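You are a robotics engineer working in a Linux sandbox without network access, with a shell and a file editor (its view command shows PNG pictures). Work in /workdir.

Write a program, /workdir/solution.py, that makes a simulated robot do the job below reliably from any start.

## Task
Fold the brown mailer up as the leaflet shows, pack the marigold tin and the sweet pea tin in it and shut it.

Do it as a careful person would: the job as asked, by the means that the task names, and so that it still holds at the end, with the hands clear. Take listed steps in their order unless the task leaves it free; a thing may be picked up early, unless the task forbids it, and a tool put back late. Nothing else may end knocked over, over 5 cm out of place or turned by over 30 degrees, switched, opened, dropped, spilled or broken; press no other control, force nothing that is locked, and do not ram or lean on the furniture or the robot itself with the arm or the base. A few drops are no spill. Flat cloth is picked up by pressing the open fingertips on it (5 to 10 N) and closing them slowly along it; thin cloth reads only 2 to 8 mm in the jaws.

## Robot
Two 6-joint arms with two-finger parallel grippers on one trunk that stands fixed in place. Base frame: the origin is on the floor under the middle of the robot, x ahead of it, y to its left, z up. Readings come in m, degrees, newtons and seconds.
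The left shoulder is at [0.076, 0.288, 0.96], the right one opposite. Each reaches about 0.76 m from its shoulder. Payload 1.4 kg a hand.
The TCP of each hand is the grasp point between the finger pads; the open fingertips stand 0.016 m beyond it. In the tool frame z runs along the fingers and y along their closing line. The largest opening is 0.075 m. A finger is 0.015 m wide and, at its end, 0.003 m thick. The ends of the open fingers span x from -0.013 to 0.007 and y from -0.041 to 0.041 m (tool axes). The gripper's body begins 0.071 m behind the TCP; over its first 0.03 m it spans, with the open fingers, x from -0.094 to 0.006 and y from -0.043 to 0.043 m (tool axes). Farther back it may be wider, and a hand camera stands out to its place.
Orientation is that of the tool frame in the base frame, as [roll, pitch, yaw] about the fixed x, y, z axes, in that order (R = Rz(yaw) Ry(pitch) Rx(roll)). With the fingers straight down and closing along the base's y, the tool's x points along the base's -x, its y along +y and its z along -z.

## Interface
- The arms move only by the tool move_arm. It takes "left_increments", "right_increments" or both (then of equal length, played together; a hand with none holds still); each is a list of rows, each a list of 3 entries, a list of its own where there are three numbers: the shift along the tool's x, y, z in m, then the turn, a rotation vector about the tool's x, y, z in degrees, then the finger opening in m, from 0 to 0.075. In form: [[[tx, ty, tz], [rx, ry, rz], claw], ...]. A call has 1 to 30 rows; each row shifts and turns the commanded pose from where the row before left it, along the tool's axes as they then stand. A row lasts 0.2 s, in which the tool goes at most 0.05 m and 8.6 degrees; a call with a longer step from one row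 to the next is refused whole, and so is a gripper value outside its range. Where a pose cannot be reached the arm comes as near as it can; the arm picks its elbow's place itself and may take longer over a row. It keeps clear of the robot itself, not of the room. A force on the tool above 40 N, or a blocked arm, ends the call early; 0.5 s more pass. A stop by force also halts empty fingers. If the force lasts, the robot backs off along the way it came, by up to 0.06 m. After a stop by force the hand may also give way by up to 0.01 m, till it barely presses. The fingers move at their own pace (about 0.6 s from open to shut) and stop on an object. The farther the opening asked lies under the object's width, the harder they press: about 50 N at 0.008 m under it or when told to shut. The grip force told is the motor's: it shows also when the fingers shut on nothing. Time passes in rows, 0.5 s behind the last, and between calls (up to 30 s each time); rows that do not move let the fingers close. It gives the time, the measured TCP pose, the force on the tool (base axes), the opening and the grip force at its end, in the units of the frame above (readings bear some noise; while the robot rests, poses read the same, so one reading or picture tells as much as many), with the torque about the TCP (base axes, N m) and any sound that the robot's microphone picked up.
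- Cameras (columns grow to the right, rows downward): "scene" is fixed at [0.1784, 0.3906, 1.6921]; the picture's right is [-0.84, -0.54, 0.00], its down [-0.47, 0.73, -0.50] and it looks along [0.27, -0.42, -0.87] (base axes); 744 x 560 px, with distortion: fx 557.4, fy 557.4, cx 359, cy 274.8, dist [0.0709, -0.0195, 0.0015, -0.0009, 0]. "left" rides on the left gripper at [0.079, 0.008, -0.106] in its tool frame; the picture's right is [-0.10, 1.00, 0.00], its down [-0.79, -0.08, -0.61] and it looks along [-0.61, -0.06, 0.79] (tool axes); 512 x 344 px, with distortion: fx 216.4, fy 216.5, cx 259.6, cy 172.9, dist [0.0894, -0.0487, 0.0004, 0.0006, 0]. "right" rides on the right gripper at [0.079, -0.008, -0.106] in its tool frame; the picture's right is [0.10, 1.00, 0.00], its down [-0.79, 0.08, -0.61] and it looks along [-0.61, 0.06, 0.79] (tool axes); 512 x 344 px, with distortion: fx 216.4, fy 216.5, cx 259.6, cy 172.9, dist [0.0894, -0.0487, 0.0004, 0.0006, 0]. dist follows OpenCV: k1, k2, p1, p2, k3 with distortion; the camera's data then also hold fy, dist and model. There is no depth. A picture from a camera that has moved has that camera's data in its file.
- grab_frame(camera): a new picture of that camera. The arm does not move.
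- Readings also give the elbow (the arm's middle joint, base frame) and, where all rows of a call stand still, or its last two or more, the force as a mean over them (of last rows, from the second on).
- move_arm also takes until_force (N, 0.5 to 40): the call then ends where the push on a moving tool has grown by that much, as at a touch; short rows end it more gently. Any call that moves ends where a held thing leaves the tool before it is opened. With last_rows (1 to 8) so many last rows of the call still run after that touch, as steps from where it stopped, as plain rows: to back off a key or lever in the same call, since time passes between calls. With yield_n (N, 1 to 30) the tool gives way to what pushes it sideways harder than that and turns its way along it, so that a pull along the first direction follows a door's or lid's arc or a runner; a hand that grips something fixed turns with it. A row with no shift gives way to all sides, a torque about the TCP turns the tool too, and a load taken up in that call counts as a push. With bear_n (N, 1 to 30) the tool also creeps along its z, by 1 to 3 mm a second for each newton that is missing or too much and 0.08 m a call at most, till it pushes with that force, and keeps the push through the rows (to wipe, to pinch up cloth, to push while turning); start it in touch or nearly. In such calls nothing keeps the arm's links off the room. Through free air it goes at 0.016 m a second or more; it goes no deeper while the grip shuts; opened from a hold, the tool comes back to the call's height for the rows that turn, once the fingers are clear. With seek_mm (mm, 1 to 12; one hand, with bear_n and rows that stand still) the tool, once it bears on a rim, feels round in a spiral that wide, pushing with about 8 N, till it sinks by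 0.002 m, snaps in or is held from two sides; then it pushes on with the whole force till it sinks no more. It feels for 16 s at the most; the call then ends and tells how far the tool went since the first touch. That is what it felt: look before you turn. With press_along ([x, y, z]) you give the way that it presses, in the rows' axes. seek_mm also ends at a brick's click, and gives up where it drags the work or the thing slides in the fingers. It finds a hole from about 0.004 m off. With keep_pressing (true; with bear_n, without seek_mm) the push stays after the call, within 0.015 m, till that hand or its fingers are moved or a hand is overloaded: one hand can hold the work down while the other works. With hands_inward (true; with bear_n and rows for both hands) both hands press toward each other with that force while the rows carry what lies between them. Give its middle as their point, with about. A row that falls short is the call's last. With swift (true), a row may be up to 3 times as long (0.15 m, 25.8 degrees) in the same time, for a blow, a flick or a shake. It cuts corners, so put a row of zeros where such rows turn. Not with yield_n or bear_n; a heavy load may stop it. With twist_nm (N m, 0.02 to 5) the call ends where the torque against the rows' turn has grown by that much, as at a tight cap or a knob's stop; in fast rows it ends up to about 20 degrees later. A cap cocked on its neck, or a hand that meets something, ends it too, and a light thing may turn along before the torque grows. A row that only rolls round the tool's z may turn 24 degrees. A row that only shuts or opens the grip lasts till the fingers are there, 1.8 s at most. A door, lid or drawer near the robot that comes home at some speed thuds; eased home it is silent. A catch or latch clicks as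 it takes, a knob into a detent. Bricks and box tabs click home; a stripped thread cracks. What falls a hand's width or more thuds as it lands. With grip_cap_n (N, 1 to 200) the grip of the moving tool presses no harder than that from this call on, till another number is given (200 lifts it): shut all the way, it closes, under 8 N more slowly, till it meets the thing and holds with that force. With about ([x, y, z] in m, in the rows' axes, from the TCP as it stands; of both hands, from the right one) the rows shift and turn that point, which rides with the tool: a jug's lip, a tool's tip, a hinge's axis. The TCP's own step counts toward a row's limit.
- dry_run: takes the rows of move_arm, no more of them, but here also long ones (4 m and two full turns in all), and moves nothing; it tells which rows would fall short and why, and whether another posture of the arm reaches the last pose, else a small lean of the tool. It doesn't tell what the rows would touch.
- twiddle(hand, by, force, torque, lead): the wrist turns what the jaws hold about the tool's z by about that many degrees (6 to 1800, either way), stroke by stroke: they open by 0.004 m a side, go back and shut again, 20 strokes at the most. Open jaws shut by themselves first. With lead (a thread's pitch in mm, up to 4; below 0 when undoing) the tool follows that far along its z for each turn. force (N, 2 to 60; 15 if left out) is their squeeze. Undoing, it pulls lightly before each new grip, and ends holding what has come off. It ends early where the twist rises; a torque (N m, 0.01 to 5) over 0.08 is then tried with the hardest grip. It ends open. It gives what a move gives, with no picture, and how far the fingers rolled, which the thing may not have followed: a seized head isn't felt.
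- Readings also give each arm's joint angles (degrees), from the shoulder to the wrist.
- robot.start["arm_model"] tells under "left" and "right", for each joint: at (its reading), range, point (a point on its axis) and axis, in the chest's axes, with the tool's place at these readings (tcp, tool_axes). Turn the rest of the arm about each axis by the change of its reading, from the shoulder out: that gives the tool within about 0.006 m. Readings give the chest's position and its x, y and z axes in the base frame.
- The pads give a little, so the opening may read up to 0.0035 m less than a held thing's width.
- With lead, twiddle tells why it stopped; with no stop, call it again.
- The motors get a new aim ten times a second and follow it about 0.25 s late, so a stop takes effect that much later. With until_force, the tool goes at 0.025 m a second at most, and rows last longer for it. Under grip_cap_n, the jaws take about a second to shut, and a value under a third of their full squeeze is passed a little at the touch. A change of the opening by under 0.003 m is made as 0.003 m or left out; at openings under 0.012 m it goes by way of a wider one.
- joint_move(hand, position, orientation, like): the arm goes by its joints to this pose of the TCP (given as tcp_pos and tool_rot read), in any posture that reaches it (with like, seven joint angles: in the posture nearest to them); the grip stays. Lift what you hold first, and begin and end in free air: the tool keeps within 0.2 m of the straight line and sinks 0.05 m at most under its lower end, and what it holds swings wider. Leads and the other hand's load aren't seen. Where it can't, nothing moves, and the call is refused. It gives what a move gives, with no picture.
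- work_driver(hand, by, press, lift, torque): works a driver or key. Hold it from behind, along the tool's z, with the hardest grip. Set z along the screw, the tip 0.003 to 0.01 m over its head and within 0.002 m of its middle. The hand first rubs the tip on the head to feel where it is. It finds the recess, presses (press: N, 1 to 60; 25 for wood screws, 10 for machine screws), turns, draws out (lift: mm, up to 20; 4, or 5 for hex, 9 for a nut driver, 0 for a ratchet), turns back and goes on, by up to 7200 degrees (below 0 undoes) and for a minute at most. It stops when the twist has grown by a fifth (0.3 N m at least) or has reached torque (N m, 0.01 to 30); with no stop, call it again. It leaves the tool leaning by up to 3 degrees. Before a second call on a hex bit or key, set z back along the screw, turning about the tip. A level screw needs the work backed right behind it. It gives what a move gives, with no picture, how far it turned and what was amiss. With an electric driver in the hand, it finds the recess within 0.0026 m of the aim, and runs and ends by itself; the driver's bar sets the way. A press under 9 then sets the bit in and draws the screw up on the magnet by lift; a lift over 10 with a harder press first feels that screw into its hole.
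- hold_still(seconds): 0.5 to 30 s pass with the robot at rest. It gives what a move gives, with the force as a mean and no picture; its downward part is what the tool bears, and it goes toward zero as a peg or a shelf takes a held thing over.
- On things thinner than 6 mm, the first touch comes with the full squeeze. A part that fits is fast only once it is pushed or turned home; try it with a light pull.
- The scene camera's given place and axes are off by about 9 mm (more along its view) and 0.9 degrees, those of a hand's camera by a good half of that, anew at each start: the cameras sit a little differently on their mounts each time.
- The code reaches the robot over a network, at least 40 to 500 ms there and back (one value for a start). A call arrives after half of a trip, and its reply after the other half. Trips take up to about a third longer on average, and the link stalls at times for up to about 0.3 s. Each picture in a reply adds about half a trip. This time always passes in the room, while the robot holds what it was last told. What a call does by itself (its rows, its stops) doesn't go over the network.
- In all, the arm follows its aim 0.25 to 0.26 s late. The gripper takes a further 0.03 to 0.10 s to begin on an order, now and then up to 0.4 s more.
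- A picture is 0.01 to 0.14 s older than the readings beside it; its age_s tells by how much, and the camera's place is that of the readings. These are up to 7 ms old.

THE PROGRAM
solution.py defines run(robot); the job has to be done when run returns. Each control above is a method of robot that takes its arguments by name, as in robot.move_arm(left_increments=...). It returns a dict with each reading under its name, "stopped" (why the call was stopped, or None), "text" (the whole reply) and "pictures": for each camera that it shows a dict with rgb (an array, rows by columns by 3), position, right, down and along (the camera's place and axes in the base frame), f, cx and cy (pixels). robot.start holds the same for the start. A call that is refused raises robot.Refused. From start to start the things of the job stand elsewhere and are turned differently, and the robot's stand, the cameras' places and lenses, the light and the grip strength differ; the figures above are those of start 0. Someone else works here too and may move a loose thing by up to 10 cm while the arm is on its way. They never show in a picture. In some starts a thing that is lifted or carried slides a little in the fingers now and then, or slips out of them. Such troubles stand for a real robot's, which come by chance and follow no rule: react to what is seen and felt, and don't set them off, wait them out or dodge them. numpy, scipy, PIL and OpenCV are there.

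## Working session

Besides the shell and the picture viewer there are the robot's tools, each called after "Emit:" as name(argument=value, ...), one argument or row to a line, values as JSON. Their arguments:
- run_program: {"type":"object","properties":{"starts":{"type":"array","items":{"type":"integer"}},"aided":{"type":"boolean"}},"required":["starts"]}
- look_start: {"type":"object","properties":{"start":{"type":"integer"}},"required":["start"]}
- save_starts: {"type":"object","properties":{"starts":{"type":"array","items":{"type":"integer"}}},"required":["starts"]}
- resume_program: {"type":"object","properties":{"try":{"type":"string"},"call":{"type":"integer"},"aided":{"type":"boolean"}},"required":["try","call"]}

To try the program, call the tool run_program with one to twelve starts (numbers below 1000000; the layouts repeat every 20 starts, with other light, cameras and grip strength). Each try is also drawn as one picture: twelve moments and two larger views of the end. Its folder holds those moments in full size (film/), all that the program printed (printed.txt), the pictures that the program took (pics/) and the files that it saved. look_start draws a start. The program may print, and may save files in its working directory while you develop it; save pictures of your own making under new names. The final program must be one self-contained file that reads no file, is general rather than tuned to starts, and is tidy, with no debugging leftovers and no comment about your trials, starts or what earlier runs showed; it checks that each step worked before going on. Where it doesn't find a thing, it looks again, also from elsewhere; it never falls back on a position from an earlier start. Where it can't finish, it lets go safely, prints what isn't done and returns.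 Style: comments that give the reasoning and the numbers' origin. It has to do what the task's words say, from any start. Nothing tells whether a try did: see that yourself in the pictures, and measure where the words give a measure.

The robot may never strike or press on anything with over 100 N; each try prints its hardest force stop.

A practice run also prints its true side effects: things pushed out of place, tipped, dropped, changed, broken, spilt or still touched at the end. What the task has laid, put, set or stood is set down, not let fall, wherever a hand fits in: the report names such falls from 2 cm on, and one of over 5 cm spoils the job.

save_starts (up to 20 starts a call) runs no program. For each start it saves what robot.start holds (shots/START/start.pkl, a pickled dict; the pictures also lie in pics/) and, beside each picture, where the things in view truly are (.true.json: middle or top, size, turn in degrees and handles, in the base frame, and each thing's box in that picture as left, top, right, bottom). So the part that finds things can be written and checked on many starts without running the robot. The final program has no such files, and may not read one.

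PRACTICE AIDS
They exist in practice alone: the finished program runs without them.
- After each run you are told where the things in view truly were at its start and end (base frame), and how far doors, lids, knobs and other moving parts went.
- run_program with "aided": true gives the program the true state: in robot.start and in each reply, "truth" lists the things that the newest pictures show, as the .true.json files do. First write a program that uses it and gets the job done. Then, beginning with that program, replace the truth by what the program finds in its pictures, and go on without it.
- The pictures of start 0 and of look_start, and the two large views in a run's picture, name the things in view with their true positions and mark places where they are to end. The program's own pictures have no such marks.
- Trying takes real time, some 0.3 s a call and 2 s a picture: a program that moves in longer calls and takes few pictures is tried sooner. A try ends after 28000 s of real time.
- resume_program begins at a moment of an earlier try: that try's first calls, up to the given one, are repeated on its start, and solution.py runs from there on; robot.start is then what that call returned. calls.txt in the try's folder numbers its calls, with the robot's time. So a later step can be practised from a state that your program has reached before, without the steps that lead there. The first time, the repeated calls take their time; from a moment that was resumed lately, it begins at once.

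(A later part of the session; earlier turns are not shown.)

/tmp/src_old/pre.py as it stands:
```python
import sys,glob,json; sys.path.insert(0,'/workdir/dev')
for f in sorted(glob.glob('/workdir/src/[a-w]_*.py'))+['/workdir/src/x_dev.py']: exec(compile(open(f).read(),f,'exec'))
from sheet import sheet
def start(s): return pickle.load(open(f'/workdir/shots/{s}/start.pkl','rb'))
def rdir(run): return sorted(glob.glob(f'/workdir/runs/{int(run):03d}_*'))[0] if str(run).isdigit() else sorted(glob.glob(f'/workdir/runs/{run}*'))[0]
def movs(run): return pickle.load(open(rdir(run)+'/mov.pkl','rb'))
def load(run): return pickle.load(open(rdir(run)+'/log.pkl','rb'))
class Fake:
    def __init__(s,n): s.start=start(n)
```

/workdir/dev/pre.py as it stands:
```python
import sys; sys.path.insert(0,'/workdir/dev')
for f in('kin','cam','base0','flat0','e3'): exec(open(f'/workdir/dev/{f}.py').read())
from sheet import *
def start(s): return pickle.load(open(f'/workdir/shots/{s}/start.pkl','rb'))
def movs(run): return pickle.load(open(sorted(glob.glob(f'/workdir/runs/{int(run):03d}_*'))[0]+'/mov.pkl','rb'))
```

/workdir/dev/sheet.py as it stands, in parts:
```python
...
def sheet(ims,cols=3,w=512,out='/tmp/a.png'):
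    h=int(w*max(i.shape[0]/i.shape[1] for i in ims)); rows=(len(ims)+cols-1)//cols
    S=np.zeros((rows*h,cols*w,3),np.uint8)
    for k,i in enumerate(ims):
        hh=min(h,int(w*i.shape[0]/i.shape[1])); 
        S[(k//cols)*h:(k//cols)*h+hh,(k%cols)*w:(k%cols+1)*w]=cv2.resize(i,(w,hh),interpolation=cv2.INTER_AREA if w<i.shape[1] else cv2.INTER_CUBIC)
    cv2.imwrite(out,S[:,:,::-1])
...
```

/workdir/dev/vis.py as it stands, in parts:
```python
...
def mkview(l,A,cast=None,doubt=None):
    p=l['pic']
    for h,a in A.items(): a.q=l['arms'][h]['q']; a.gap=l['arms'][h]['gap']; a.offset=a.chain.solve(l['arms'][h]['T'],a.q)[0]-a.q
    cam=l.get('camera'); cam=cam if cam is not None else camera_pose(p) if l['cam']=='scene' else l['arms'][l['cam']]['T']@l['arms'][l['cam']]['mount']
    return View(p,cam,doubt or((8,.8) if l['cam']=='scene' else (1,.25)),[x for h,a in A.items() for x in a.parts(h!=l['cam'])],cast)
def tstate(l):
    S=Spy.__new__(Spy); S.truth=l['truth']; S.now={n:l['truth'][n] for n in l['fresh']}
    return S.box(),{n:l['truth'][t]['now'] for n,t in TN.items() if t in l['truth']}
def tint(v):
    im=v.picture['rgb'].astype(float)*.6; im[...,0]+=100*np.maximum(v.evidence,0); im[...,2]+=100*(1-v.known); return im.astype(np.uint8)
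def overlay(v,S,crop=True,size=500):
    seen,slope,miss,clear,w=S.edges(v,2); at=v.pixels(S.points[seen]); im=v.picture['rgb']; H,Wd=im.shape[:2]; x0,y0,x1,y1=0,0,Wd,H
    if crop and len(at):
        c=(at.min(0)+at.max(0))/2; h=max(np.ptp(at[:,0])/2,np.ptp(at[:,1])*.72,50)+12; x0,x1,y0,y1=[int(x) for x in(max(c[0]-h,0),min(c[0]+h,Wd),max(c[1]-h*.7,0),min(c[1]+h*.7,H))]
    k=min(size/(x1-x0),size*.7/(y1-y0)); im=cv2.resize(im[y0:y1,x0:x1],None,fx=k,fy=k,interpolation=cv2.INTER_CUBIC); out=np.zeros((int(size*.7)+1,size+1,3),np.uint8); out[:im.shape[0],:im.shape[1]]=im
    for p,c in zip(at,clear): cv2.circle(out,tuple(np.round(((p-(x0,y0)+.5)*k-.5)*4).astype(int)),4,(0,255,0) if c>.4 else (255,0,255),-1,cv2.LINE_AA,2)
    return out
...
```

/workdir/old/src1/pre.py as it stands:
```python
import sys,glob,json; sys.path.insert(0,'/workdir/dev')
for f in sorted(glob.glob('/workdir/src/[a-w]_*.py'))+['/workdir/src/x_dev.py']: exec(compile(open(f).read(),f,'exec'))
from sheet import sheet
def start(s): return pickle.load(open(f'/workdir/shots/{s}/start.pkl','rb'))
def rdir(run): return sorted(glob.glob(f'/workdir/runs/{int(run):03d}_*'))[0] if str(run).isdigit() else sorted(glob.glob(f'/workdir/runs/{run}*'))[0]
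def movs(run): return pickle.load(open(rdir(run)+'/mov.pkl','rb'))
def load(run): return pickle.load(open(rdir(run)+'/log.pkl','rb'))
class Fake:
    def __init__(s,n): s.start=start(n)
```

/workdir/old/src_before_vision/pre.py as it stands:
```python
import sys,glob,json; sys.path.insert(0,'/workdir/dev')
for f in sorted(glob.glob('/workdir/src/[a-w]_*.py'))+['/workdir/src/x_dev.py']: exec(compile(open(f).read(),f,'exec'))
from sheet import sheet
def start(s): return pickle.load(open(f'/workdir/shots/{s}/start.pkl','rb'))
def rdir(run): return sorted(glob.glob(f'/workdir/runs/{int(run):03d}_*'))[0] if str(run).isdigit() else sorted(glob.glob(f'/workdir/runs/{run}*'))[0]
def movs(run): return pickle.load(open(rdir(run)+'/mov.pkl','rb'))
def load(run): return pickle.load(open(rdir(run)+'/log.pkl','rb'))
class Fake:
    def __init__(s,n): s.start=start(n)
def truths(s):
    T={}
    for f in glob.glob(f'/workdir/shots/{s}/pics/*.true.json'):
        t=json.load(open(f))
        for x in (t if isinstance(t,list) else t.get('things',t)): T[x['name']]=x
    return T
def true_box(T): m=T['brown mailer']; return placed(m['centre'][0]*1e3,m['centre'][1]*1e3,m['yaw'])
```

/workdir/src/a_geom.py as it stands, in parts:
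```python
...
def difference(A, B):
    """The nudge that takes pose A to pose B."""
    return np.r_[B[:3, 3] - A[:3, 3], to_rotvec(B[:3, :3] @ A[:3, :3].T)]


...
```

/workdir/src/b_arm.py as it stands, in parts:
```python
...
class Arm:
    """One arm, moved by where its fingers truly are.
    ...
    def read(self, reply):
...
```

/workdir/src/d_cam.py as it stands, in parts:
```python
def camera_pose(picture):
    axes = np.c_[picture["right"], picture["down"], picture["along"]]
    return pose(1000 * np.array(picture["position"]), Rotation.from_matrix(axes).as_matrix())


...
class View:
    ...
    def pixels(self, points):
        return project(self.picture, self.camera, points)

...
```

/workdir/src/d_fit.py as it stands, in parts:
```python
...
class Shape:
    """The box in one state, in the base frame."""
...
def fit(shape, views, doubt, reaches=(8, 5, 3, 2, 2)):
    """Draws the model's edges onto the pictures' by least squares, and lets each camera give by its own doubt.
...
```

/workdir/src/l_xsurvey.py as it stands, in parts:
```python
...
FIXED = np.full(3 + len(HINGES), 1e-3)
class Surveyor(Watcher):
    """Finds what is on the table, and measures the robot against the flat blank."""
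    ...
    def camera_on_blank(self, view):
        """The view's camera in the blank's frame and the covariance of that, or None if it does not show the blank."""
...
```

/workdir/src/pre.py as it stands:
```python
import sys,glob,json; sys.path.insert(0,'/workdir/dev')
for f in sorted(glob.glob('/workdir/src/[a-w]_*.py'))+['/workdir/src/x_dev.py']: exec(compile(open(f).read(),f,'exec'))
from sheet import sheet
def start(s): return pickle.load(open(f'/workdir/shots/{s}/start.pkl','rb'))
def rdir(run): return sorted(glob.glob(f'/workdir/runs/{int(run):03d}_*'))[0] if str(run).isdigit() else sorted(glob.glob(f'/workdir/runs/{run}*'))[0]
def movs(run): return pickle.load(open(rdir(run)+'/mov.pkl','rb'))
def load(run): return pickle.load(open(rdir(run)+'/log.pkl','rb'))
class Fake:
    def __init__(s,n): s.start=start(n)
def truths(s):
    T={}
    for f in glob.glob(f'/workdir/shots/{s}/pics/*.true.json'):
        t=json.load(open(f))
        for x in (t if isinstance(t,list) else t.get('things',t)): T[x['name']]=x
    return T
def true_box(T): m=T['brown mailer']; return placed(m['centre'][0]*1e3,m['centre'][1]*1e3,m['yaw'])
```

Emit:
run_program(
  starts=[1,3,9,19],
  aided=true,
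)

```text
start 1: the program crashed; ended at 52 s after 21 calls; force stops 0; side effects: none; picture: runs/071_start1/film.png
truly, at the start (base frame, m): brown mailer middle [0.205, 0.174, 0.741], turned -76.0 degrees; marigold tin middle [0.243, -0.078, 0.764], turned -97.0 degrees; brown mailer inside top [0.209, 0.175, 0.742], turned -76.0 degrees; sweet pea tin middle [0.335, -0.082, 0.764], turned -88.0 degrees; brown mailer left lid wing middle [0.337, 0.306, 0.741], turned to 0.0 degrees (shut 90.0, open 0.0); brown mailer lid middle [0.358, 0.212, 0.741], turned to -0.0 degrees (shut 90.0, open 0.0); brown mailer back wall middle [0.282, 0.193, 0.741], turned to -0.0 degrees (shut 90.0, open 0.0); brown mailer left back ear middle [0.255, 0.296, 0.741], turned to 0.0 degrees (shut 90.0, open 0.0); brown mailer tuck flap middle [0.431, 0.23, 0.741], turned to -0.0 degrees (shut 90.0, open 0.0); seed tin board middle [0.289, -0.08, 0.745], turned -92.0 degrees; brown mailer right lid wing middle [0.383, 0.118, 0.741], turned to 0.0 degrees (shut 90.0, open 0.0); brown mailer right inner wall middle [0.245, 0.011, 0.741], turned to -0.0 degrees (shut 90.0, open 0.0); brown mailer left outer wall middle [0.178, 0.283, 0.741], turned to -0.0 degrees (shut 90.0, open 0.0); brown mailer right wall top middle [0.239, 0.038, 0.741], turned to -0.0 degrees (shut 90.0, open 0.0); brown mailer left wall top middle [0.172, 0.311, 0.741], turned to 0.0 degrees (shut 90.0, open 0.0); brown mailer right back ear middle [0.306, 0.089, 0.741], turned to 0.0 degrees (shut 90.0, open 0.0)
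truly, at the end (base frame, m): brown mailer middle [0.205, 0.174, 0.741], turned -76.0 degrees; brown mailer inside top [0.209, 0.175, 0.742], turned -76.0 degrees; brown mailer left lid wing middle [0.337, 0.306, 0.741], turned to 0.0 degrees (shut 90.0, open 0.0); brown mailer left inner wall middle [0.165, 0.338, 0.741], turned to 0.0 degrees (shut 90.0, open 0.0); brown mailer left back ear middle [0.255, 0.296, 0.741], turned to 0.0 degrees (shut 90.0, open 0.0); brown mailer left wall top middle [0.172, 0.311, 0.741], turned to 0.0 degrees (shut 90.0, open 0.0); brown mailer left outer wall middle [0.178, 0.283, 0.741], turned to -0.0 degrees (shut 90.0, open 0.0); brown mailer lid middle [0.358, 0.212, 0.741], turned to -0.0 degrees (shut 90.0, open 0.0); brown mailer tuck flap middle [0.431, 0.23, 0.741], turned to -0.0 degrees (shut 90.0, open 0.0); brown mailer back wall middle [0.282, 0.193, 0.741], turned to -0.0 degrees (shut 90.0, open 0.0); yellow t-shirt middle [0.61, -0.306, 0.768], its own corners (two of the hem, then the upper outer ends) [[0.547, -0.288, 0.742], [0.576, -0.375, 0.742], [0.606, -0.402, 0.741], [0.566, -0.224, 0.741]], the middle of its top edge [0.71, -0.327, 0.742], 20% lying open
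truly, parts that move: brown mailer left lid wing turns from 90 (shut) to 0 (open) degrees: 0 at the start, 0 to 0 on the way, 0 at the end; brown mailer lid turns from 90 (shut) to 0 (open) degrees: -0 at the start, -0 to -0 on the way, -0 at the end; brown mailer back wall turns from 90 (shut) to 0 (open) degrees: -0 at the start, -0 to -0 on the way, -0 at the end; brown mailer left back ear turns from 90 (shut) to 0 (open) degrees: 0 at the start, 0 to 0 on the way, 0 at the end; brown mailer tuck flap turns from 90 (shut) to 0 (open) degrees: -0 at the start, -0 to -0 on the way, -0 at the end; brown mailer right lid wing turns from 90 (shut) to 0 (open) degrees: 0 at the start, 0 to 0 on the way, 0 at the end; brown mailer right inner wall turns from 90 (shut) to 0 (open) degrees: -0 at the start, -0 to -0 on the way, -0 at the end; brown mailer left outer wall turns from 90 (shut) to 0 (open) degrees: -0 at the start, -0 to -0 on the way, -0 at the end
Traceback (most recent call last):
  File "solution.py", line 1850, in run
    B.survey(); print(*notes); print('box',placement(B.box),placement(R.box()))
    ~~~~~~~~^^
  File "solution.py", line 1517, in survey
    self.find_blank()
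    ~~~~~~~~~~~~~~~^^
  File "solution.py", line 1546, in find_blank
    raise Trouble("the mailer is nowhere to be seen")
<run_path>.Trouble: the mailer is nowhere to be seen

start 3: the program ran to its end; ended at 169 s after 77 calls; force stops 0; side effects: none; picture: runs/071_start3/film.png
truly, at the start (base frame, m): brown mailer middle [0.391, 0.16, 0.741], turned -121.0 degrees; marigold tin middle [0.411, -0.24, 0.764], turned -61.0 degrees; brown mailer inside top [0.394, 0.158, 0.742], turned -121.0 degrees; sweet pea tin middle [0.488, -0.19, 0.764], turned -53.0 degrees; brown mailer right front ear middle [0.269, 0.109, 0.741], turned to -0.0 degrees (shut 90.0, open 0.0); brown mailer right wall top middle [0.318, 0.04, 0.741], turned to 0.0 degrees (shut 90.0, open 0.0); brown mailer right outer wall middle [0.333, 0.064, 0.741], turned to -0.0 degrees (shut 90.0, open 0.0); brown mailer right inner wall middle [0.304, 0.016, 0.741], turned to 0.0 degrees (shut 90.0, open 0.0); brown mailer front wall middle [0.323, 0.201, 0.741], turned to 0.0 degrees (shut 90.0, open 0.0); brown mailer right back ear middle [0.402, 0.029, 0.741], turned to 0.0 degrees (shut 90.0, open 0.0); brown mailer back wall middle [0.459, 0.119, 0.741], turned to -0.0 degrees (shut 90.0, open 0.0); brown mailer left front ear middle [0.379, 0.292, 0.741], turned to -0.0 degrees (shut 90.0, open 0.0); brown mailer right lid wing middle [0.478, -0.005, 0.741], turned to 0.0 degrees (shut 90.0, open 0.0); brown mailer left outer wall middle [0.448, 0.256, 0.741], turned to -0.0 degrees (shut 90.0, open 0.0); brown mailer lid middle [0.526, 0.079, 0.741], turned to -0.0 degrees (shut 90.0, open 0.0); brown mailer left wall top middle [0.463, 0.28, 0.741], turned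 to 0.0 degrees (shut 90.0, open 0.0)
truly, at the end (base frame, m): brown mailer middle [0.391, 0.16, 0.741], turned -121.0 degrees; marigold tin middle [0.411, -0.24, 0.764], turned -61.0 degrees; brown mailer inside top [0.394, 0.158, 0.742], turned -121.0 degrees; sweet pea tin middle [0.488, -0.19, 0.764], turned -53.0 degrees; brown mailer left front ear middle [0.379, 0.292, 0.741], turned to 0.0 degrees (shut 90.0, open 0.0); brown mailer left inner wall middle [0.477, 0.304, 0.741], turned to -0.0 degrees (shut 90.0, open 0.0); brown mailer left wall top middle [0.463, 0.28, 0.741], turned to -0.0 degrees (shut 90.0, open 0.0); brown mailer left outer wall middle [0.448, 0.256, 0.741], turned to 0.0 degrees (shut 90.0, open 0.0); brown mailer front wall middle [0.323, 0.201, 0.741], turned to 0.0 degrees (shut 90.0, open 0.0); seed tin board middle [0.449, -0.215, 0.745], turned -57.0 degrees; brown mailer left back ear middle [0.512, 0.211, 0.741], turned to 0.0 degrees (shut 90.0, open 0.0)
truly, parts that move: brown mailer right front ear turns from 90 (shut) to 0 (open) degrees: -0 at the start, -0 to -0 on the way, 0 at the end; brown mailer right wall top turns from 90 (shut) to 0 (open) degrees: 0 at the start, 0 to 0 on the way, -0 at the end; brown mailer right outer wall turns from 90 (shut) to 0 (open) degrees: -0 at the start, -0 to -0 on the way, 0 at the end; brown mailer right inner wall turns from 90 (shut) to 0 (open) degrees: 0 at the start, 0 to 0 on the way, -0 at the end; brown mailer front wall turns from 90 (shut) to 0 (open) degrees: 0 at the start, 0 to 0 on the way, 0 at the end; brown mailer right back ear turns from 90 (shut) to 0 (open) degrees: 0 at the start, 0 to 0 on the way, 0 at the end; brown mailer back wall turns from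 90 (shut) to 0 (open) degrees: -0 at the start, -0 to -0 on the way, -0 at the end; brown mailer left front ear turns from 90 (shut) to 0 (open) degrees: -0 at the start, -0 to -0 on the way, 0 at the end
0.5/301/177 0.6/245/153 0.6/186/120 0.5/167/84 0.6/185/121 0.6/121/69 0.5/147/77 0.6/204/125 0.6/271/93! 0.6/275/92! 0.6/219/86! 0.6/214/84! 0.6/222/103! 0.6/220/101! 0.6/222/106! 0.6/214/84!
box [ 386.   149.7 -122.3] [ 391.   160.  -121.2]
[ 0.2  0.1 -0.1  0.8 -2.5  0.3] [-3.1 -0.7  5.2 -0.2  0.6  0. ] -0.1 rms [2.66, 2.85, 1.64, 0.61, 0.35, 0.28]
solution.py:1853: RuntimeWarning: Mean of empty slice.
  print(a.offset,difference(a.given_mount,a.mount),'%.1f'%a.extra,'rms',np.round(np.sqrt((d**2).mean(0)),2).tolist())
  ret = ret.dtype.type(ret / rcount)
[0. 0. 0. 0. 0. 0.] [0. 0. 0. 0. 0. 0.] 0.0 rms nan

start 9: the program ran to its end; ended at 230 s after 83 calls; force stops 0; side effects: none; picture: runs/071_start9/film.png
truly, at the start (base frame, m): brown mailer middle [0.31, 0.165, 0.741], turned -95.0 degrees; marigold tin middle [0.437, -0.232, 0.764], turned 49.0 degrees; brown mailer inside top [0.314, 0.165, 0.742], turned -95.0 degrees; sweet pea tin middle [0.363, -0.178, 0.764], turned 58.0 degrees; brown mailer back wall middle [0.39, 0.159, 0.741], turned to -0.0 degrees (shut 90.0, open 0.0); brown mailer left back ear middle [0.397, 0.265, 0.741], turned to 0.0 degrees (shut 90.0, open 0.0); brown mailer left outer wall middle [0.319, 0.277, 0.741], turned to -0.0 degrees (shut 90.0, open 0.0); brown mailer lid middle [0.468, 0.152, 0.741], turned to -0.0 degrees (shut 90.0, open 0.0); brown mailer front wall middle [0.231, 0.171, 0.741], turned to 0.0 degrees (shut 90.0, open 0.0); brown mailer right back ear middle [0.379, 0.052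, 0.741], turned to 0.0 degrees (shut 90.0, open 0.0); brown mailer left wall top middle [0.322, 0.305, 0.741], turned to 0.0 degrees (shut 90.0, open 0.0); brown mailer right outer wall middle [0.301, 0.053, 0.741], turned to -0.0 degrees (shut 90.0, open 0.0); brown mailer left lid wing middle [0.477, 0.248, 0.741], turned to 0.0 degrees (shut 90.0, open 0.0); brown mailer left front ear middle [0.241, 0.278, 0.741], turned to -0.0 degrees (shut 90.0, open 0.0); brown mailer left inner wall middle [0.324, 0.333, 0.741], turned to 0.0 degrees (shut 90.0, open 0.0); brown mailer right wall top middle [0.299, 0.025, 0.741], turned to 0.0 degrees (shut 90.0, open 0.0)
truly, at the end (base frame, m): brown mailer middle [0.31, 0.165, 0.741], turned -95.0 degrees; marigold tin middle [0.437, -0.232, 0.764], turned 49.0 degrees; brown mailer inside top [0.314, 0.165, 0.742], turned -95.0 degrees; sweet pea tin middle [0.363, -0.178, 0.764], turned 58.0 degrees; brown mailer left inner wall middle [0.324, 0.333, 0.741], turned to -0.0 degrees (shut 90.0, open 0.0); brown mailer left wall top middle [0.322, 0.305, 0.741], turned to -0.0 degrees (shut 90.0, open 0.0); brown mailer left outer wall middle [0.319, 0.277, 0.741], turned to 0.0 degrees (shut 90.0, open 0.0); brown mailer left front ear middle [0.241, 0.278, 0.741], turned to 0.0 degrees (shut 90.0, open 0.0); brown mailer left back ear middle [0.397, 0.265, 0.741], turned to 0.0 degrees (shut 90.0, open 0.0); brown mailer left lid wing middle [0.477, 0.248, 0.741], turned to 0.0 degrees (shut 90.0, open 0.0); seed tin board middle [0.4, -0.205, 0.745], turned 53.0 degrees; brown mailer front wall middle [0.231, 0.171, 0.741], turned to 0.0 degrees (shut 90.0, open 0.0); brown mailer back wall middle [0.39, 0.159,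 0.741], turned to -0.0 degrees (shut 90.0, open 0.0); new plum jam jar middle [0.63, 0.83, 0.896], turned -10.0 degrees
truly, parts that move: brown mailer back wall turns from 90 (shut) to 0 (open) degrees: -0 at the start, -0 to -0 on the way, -0 at the end; brown mailer left back ear turns from 90 (shut) to 0 (open) degrees: 0 at the start, 0 to 0 on the way, 0 at the end; brown mailer left outer wall turns from 90 (shut) to 0 (open) degrees: -0 at the start, -0 to -0 on the way, 0 at the end; brown mailer lid turns from 90 (shut) to 0 (open) degrees: -0 at the start, -0 to -0 on the way, 0 at the end; brown mailer front wall turns from 90 (shut) to 0 (open) degrees: 0 at the start, 0 to 0 on the way, 0 at the end; brown mailer right back ear turns from 90 (shut) to 0 (open) degrees: 0 at the start, 0 to 0 on the way, 0 at the end; brown mailer left wall top turns from 90 (shut) to 0 (open) degrees: 0 at the start, 0 to 0 on the way, -0 at the end; brown mailer right outer wall turns from 90 (shut) to 0 (open) degrees: -0 at the start, -0 to -0 on the way, 0 at the end
0.6/356/203 0.7/252/163 0.5/232/146 0.4/200/112 0.5/228/152 0.5/231/147 0.6/206/125 0.5/174/97 0.5/252/65! 0.5/277/98! 0.5/251/65! 0.5/251/66! 0.5/255/65! 0.5/287/172 0.5/205/132 0.5/196/125
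box [304.9 165.3 -94.4] [310.  165.  -94.6]
[-1.6  0.3 -0.3  2.  -2.2 -1. ] [-2.2  2.4 -4.7  0.1 -0.2 -0.5] 0.6 rms [2.92, 3.16, 0.99, 0.43, 0.24, 0.42]
[-0.   0.2  0.7 -0.  -0.9 -4.6] [ 3.1  1.6 -3.6 -0.5 -0.1 -0.4] 2.3 rms [0.55, 1.56, 0.95, 0.26, 0.3, 0.3]

start 19: the program ran to its end; ended at 195 s after 80 calls; force stops 0; side effects: none; picture: runs/071_start19/film.png
truly, at the start (base frame, m): brown mailer middle [0.475, 0.219, 0.741], turned -94.0 degrees; marigold tin middle [0.554, -0.193, 0.764], turned -7.0 degrees; brown mailer inside top [0.479, 0.218, 0.742], turned -94.0 degrees; sweet pea tin middle [0.559, -0.102, 0.764], turned 1.0 degrees; brown mailer left front ear middle [0.405, 0.331, 0.741], turned to -0.0 degrees (shut 90.0, open 0.0); brown mailer left inner wall middle [0.488, 0.386, 0.741], turned to 0.0 degrees (shut 90.0, open 0.0); brown mailer left wall top middle [0.485, 0.358, 0.741], turned to 0.0 degrees (shut 90.0, open 0.0); brown mailer left outer wall middle [0.483, 0.33, 0.741], turned to -0.0 degrees (shut 90.0, open 0.0); brown mailer front wall middle [0.396, 0.225, 0.741], turned to 0.0 degrees (shut 90.0, open 0.0); seed tin board middle [0.557, -0.147, 0.745], turned -3.0 degrees; brown mailer left back ear middle [0.561, 0.319, 0.741], turned to 0.0 degrees (shut 90.0, open 0.0)
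truly, at the end (base frame, m): brown mailer middle [0.476, 0.22, 0.741], turned -94.0 degrees; marigold tin middle [0.554, -0.193, 0.764], turned -7.0 degrees; brown mailer inside top [0.48, 0.22, 0.742], turned -94.0 degrees; sweet pea tin middle [0.559, -0.102, 0.764], turned 1.0 degrees; brown mailer left front ear middle [0.407, 0.332, 0.741], turned to 0.0 degrees (shut 90.0, open 0.0); brown mailer left inner wall middle [0.489, 0.388, 0.741], turned to -0.0 degrees (shut 90.0, open 0.0); brown mailer left wall top middle [0.487, 0.36, 0.741], turned to -0.0 degrees (shut 90.0, open 0.0); brown mailer left outer wall middle [0.485, 0.332, 0.741], turned to 0.0 degrees (shut 90.0, open 0.0); brown mailer front wall middle [0.397, 0.226, 0.741], turned to 0.0 degrees (shut 90.0, open 0.0); brown mailer left back ear middle [0.562, 0.32, 0.741], turned to 0.0 degrees (shut 90.0, open 0.0); brown mailer back wall middle [0.556, 0.214, 0.741], turned to -0.0 degrees (shut 90.0, open 0.0); brown mailer left lid wing middle [0.643, 0.304, 0.741], turned to 0.0 degrees (shut 90.0, open 0.0); brown mailer right front ear middle [0.39, 0.12, 0.741], turned to 0.0 degrees (shut 90.0, open 0.0)
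truly, parts that move: brown mailer left front ear turns from 90 (shut) to 0 (open) degrees: -0 at the start, -0 to -0 on the way, 0 at the end; brown mailer left inner wall turns from 90 (shut) to 0 (open) degrees: 0 at the start, 0 to 0 on the way, -0 at the end; brown mailer left wall top turns from 90 (shut) to 0 (open) degrees: 0 at the start, 0 to 0 on the way, -0 at the end; brown mailer left outer wall turns from 90 (shut) to 0 (open) degrees: -0 at the start, -0 to -0 on the way, 0 at the end; brown mailer front wall turns from 90 (shut) to 0 (open) degrees: 0 at the start, 0 to 0 on the way, 0 at the end; brown mailer left back ear turns from 90 (shut) to 0 (open) degrees: 0 at the start, 0 to 0 on the way, 0 at the end; brown mailer back wall turns from 90 (shut) to 0 (open) degrees: -0 at the start, -0 to -0 on the way, -0 at the end; brown mailer right front ear turns from 90 (shut) to 0 (open) degrees: -0 at the start, -0 to -0 on the way, 0 at the end
0.8/300/202 0.7/337/224 0.6/194/114 0.6/187/129 0.6/213/145 0.7/274/112! 0.7/272/164 0.6/174/118 0.8/245/178 0.3/302/35! 0.4/207/52! 0.4/212/56! 0.4/211/55! 0.4/171/32! 0.4/210/54! 0.4/217/57!
box [463.5 255.2 -89.1] [476.  220.  -94.6]
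[-5.2 -0.2  0.7  3.7  1.1  2. ] [-3.  -0.8  4.3 -0.2  0.5 -0. ] -0.5 rms [1.02, 0.87, 0.73, 0.38, 0.28, 0.31]
[ 2.2 -0.6  1.7 -0.   0.3  0.1] [-6.2  1.6 16.   0.2 -2.1  1.6] -0.2 rms [0.23, 3.82, 3.53, 0.53, 0.29, 0.45]
```

```bash
cd /workdir; cat > /tmp/v4.py <<'E'
exec(open('/workdir/dev/vis.py').read())
ims=[]
for s,idx in((1,(0,1,3)),(3,(3,13,15)),(9,(4,13,18)),(19,(12,13,15))):
    L=load(f'071_start{s}'); F=Fake(s); A={h:Arm(F,h) for h in('left','right')}; casts={}
    for i,l in enumerate(L[:max(idx)+1]):
        v=mkview(l,A,casts.get(l['cam'])); casts[l['cam']]=v.cast
        if i in idx:
            im=tint(v); box,ang=tstate(l); 
            for p in v.pixels(Shape(box,{}).points): cv2.circle(im,tuple(np.clip(p,-9,999).astype(int)),1,(255,255,0),-1)
            ims.append(cv2.resize(im,(512,344)))
    print(s,{k:np.round(np.array(c,float),2).tolist() for k,c in casts.items()})
sheet(ims,3,480)
E
python3 /tmp/v4.py
```

```text
1 {'scene': [0.06, -0.01], 'left': [0.09, 0.01]}
3 {'scene': [-0.09, -0.09], 'left': [-0.06, -0.07], 'right': [-0.04, -0.05]}
9 {'scene': [0.01, -0.01], 'left': [-0.01, -0.03], 'right': [-0.02, -0.05]}
19 {'scene': [0.07, 0.03], 'left': [0.03, 0.01], 'right': [0.04, 0.01]}
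```

View /tmp/a.png

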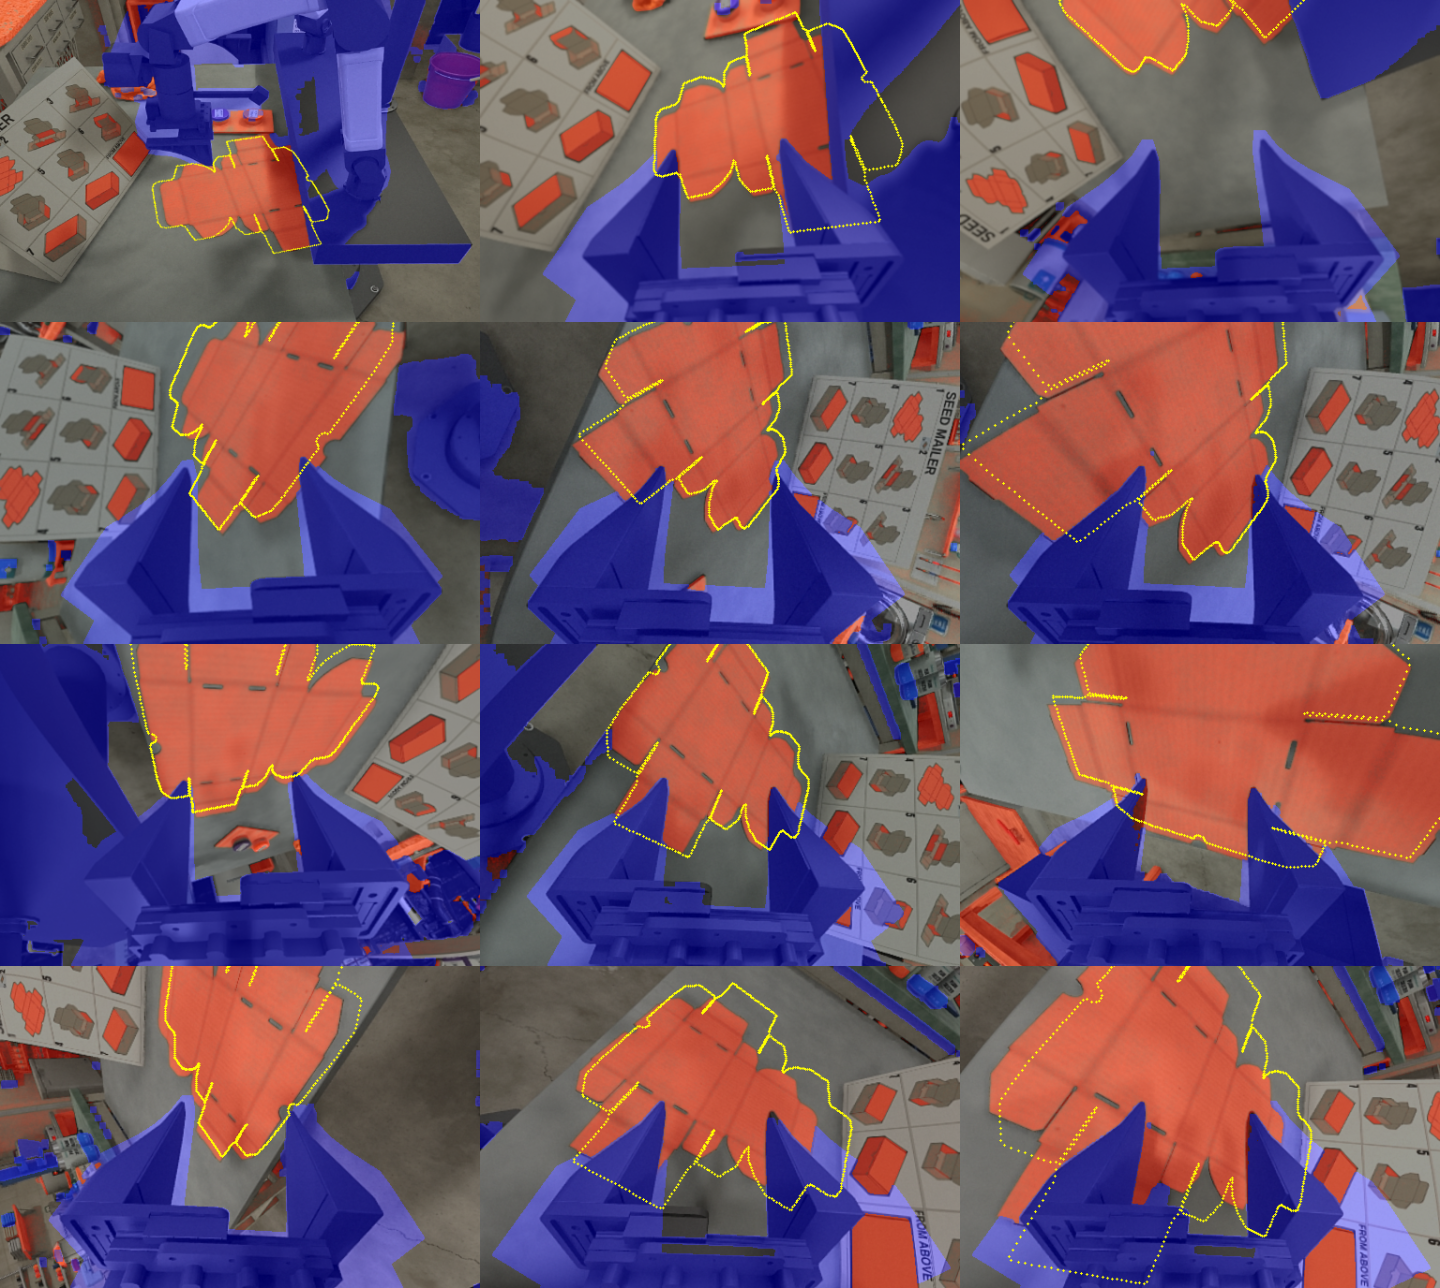

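```bash
cd /workdir; cat > /tmp/v5.py <<'E'
exec(open('/workdir/dev/vis.py').read())
ims=[]
for s,idx in((3,(3,13,15)),(9,(4,13,18)),(19,(12,13,15))):
    L=load(f'071_start{s}'); F=Fake(s); A={h:Arm(F,h) for h in('left','right')}; casts={}; B=Surveyor(F)
    for i,l in enumerate(L[:max(idx)+1]):
        v=mkview(l,A,casts.get(l['cam'])); casts[l['cam']]=v.cast
        if i in idx:
            B.box=tstate(l)[0]; c0=v.camera; r=B.camera_on_blank(v); print(s,i,np.round(B.note,1),end='; ')
            S,cov,(v2,)=fit(Shape(B.box,{}),[v],FIXED,(14,10,7,5,3,2,2)); print(difference(c0,v2.camera),np.sqrt(np.diag(cov)[-6:]),difference(l['arms'][l['cam']]['told']@A[l['cam']].given_mount,camera_pose(l['pic'])))
            ims.append(overlay(v2,S))
sheet(ims,3,500)
E
python3 /tmp/v5.py
```

```text
3 3 [  0.5 300.9 177.6]; [ 3.9  7.5  3.  -3.6 -0.8  0.4] [1.3 1.7 0.9 0.2 0.2 0.2] [-0.4 -0.1  0.1 -0.  -0.  -0. ]
3 13 [  0.6 283.9 187. ]; [-6.3  8.9 -0.9  0.7 -1.9 -0.3] [1.  0.9 1.6 0.1 0.3 0.1] [ 0.1  0.3 -0.  -0.1 -0.1  0. ]
3 15 [  0.6 220.3  96.4]; [ 3.9  1.2 -2.2  1.2 -1.4  1.5] [3.  2.7 2.6 0.3 0.5 0.5] [ 0.  -0.1 -0.4 -0.1 -0.1 -0. ]
9 4 [  0.7 251.7 162.8]; [4.9 9.6 0.4 0.8 1.3 0. ] [1.  1.6 1.3 0.2 0.2 0.2] [-0.5 -0.3 -0.   0.  -0.   0. ]
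9 13 [  0.5 275.9  96.2]; [ 11.5 -25.4 -15.7   1.8  -3.6   5.5] [4.  3.4 3.2 0.4 0.3 0.5] [-0.1  0.4 -0.1  0.1 -0.1 -0. ]
9 18 [  0.5 204.5 132.7]; [ 4.1  3.1 -4.8 -1.   0.2 -0.6] [0.7 0.8 0.6 0.2 0.2 0.1] [ 0.4  0.4 -0.5 -0.  -0.1 -0. ]
19 12 [  0.8 245.2 178. ]; [ -9.   -9.9 -17.9   2.    0.1  -2.4] [0.6 1.3 1.9 0.2 0.2 0.2] [-0.3  0.1  0.1 -0.1  0.  -0.1]
19 13 [  0.4 303.9  59.7]; [-18.3  32.  -15.5   4.1  -3.8  -2.4] [5.5 3.  4.6 0.7 0.7 0.5] [ 0.1 -0.7 -0.3 -0.  -0.1 -0. ]
19 15 [  0.4 175.5  30.9]; [14.8 68.2 -8.5  0.   0.2 -0.6] [7.1 5.1 5.9 1.2 1.7 0.5] [ 0.2 -0.9 -0.   0.  -0.1 -0.1]
```

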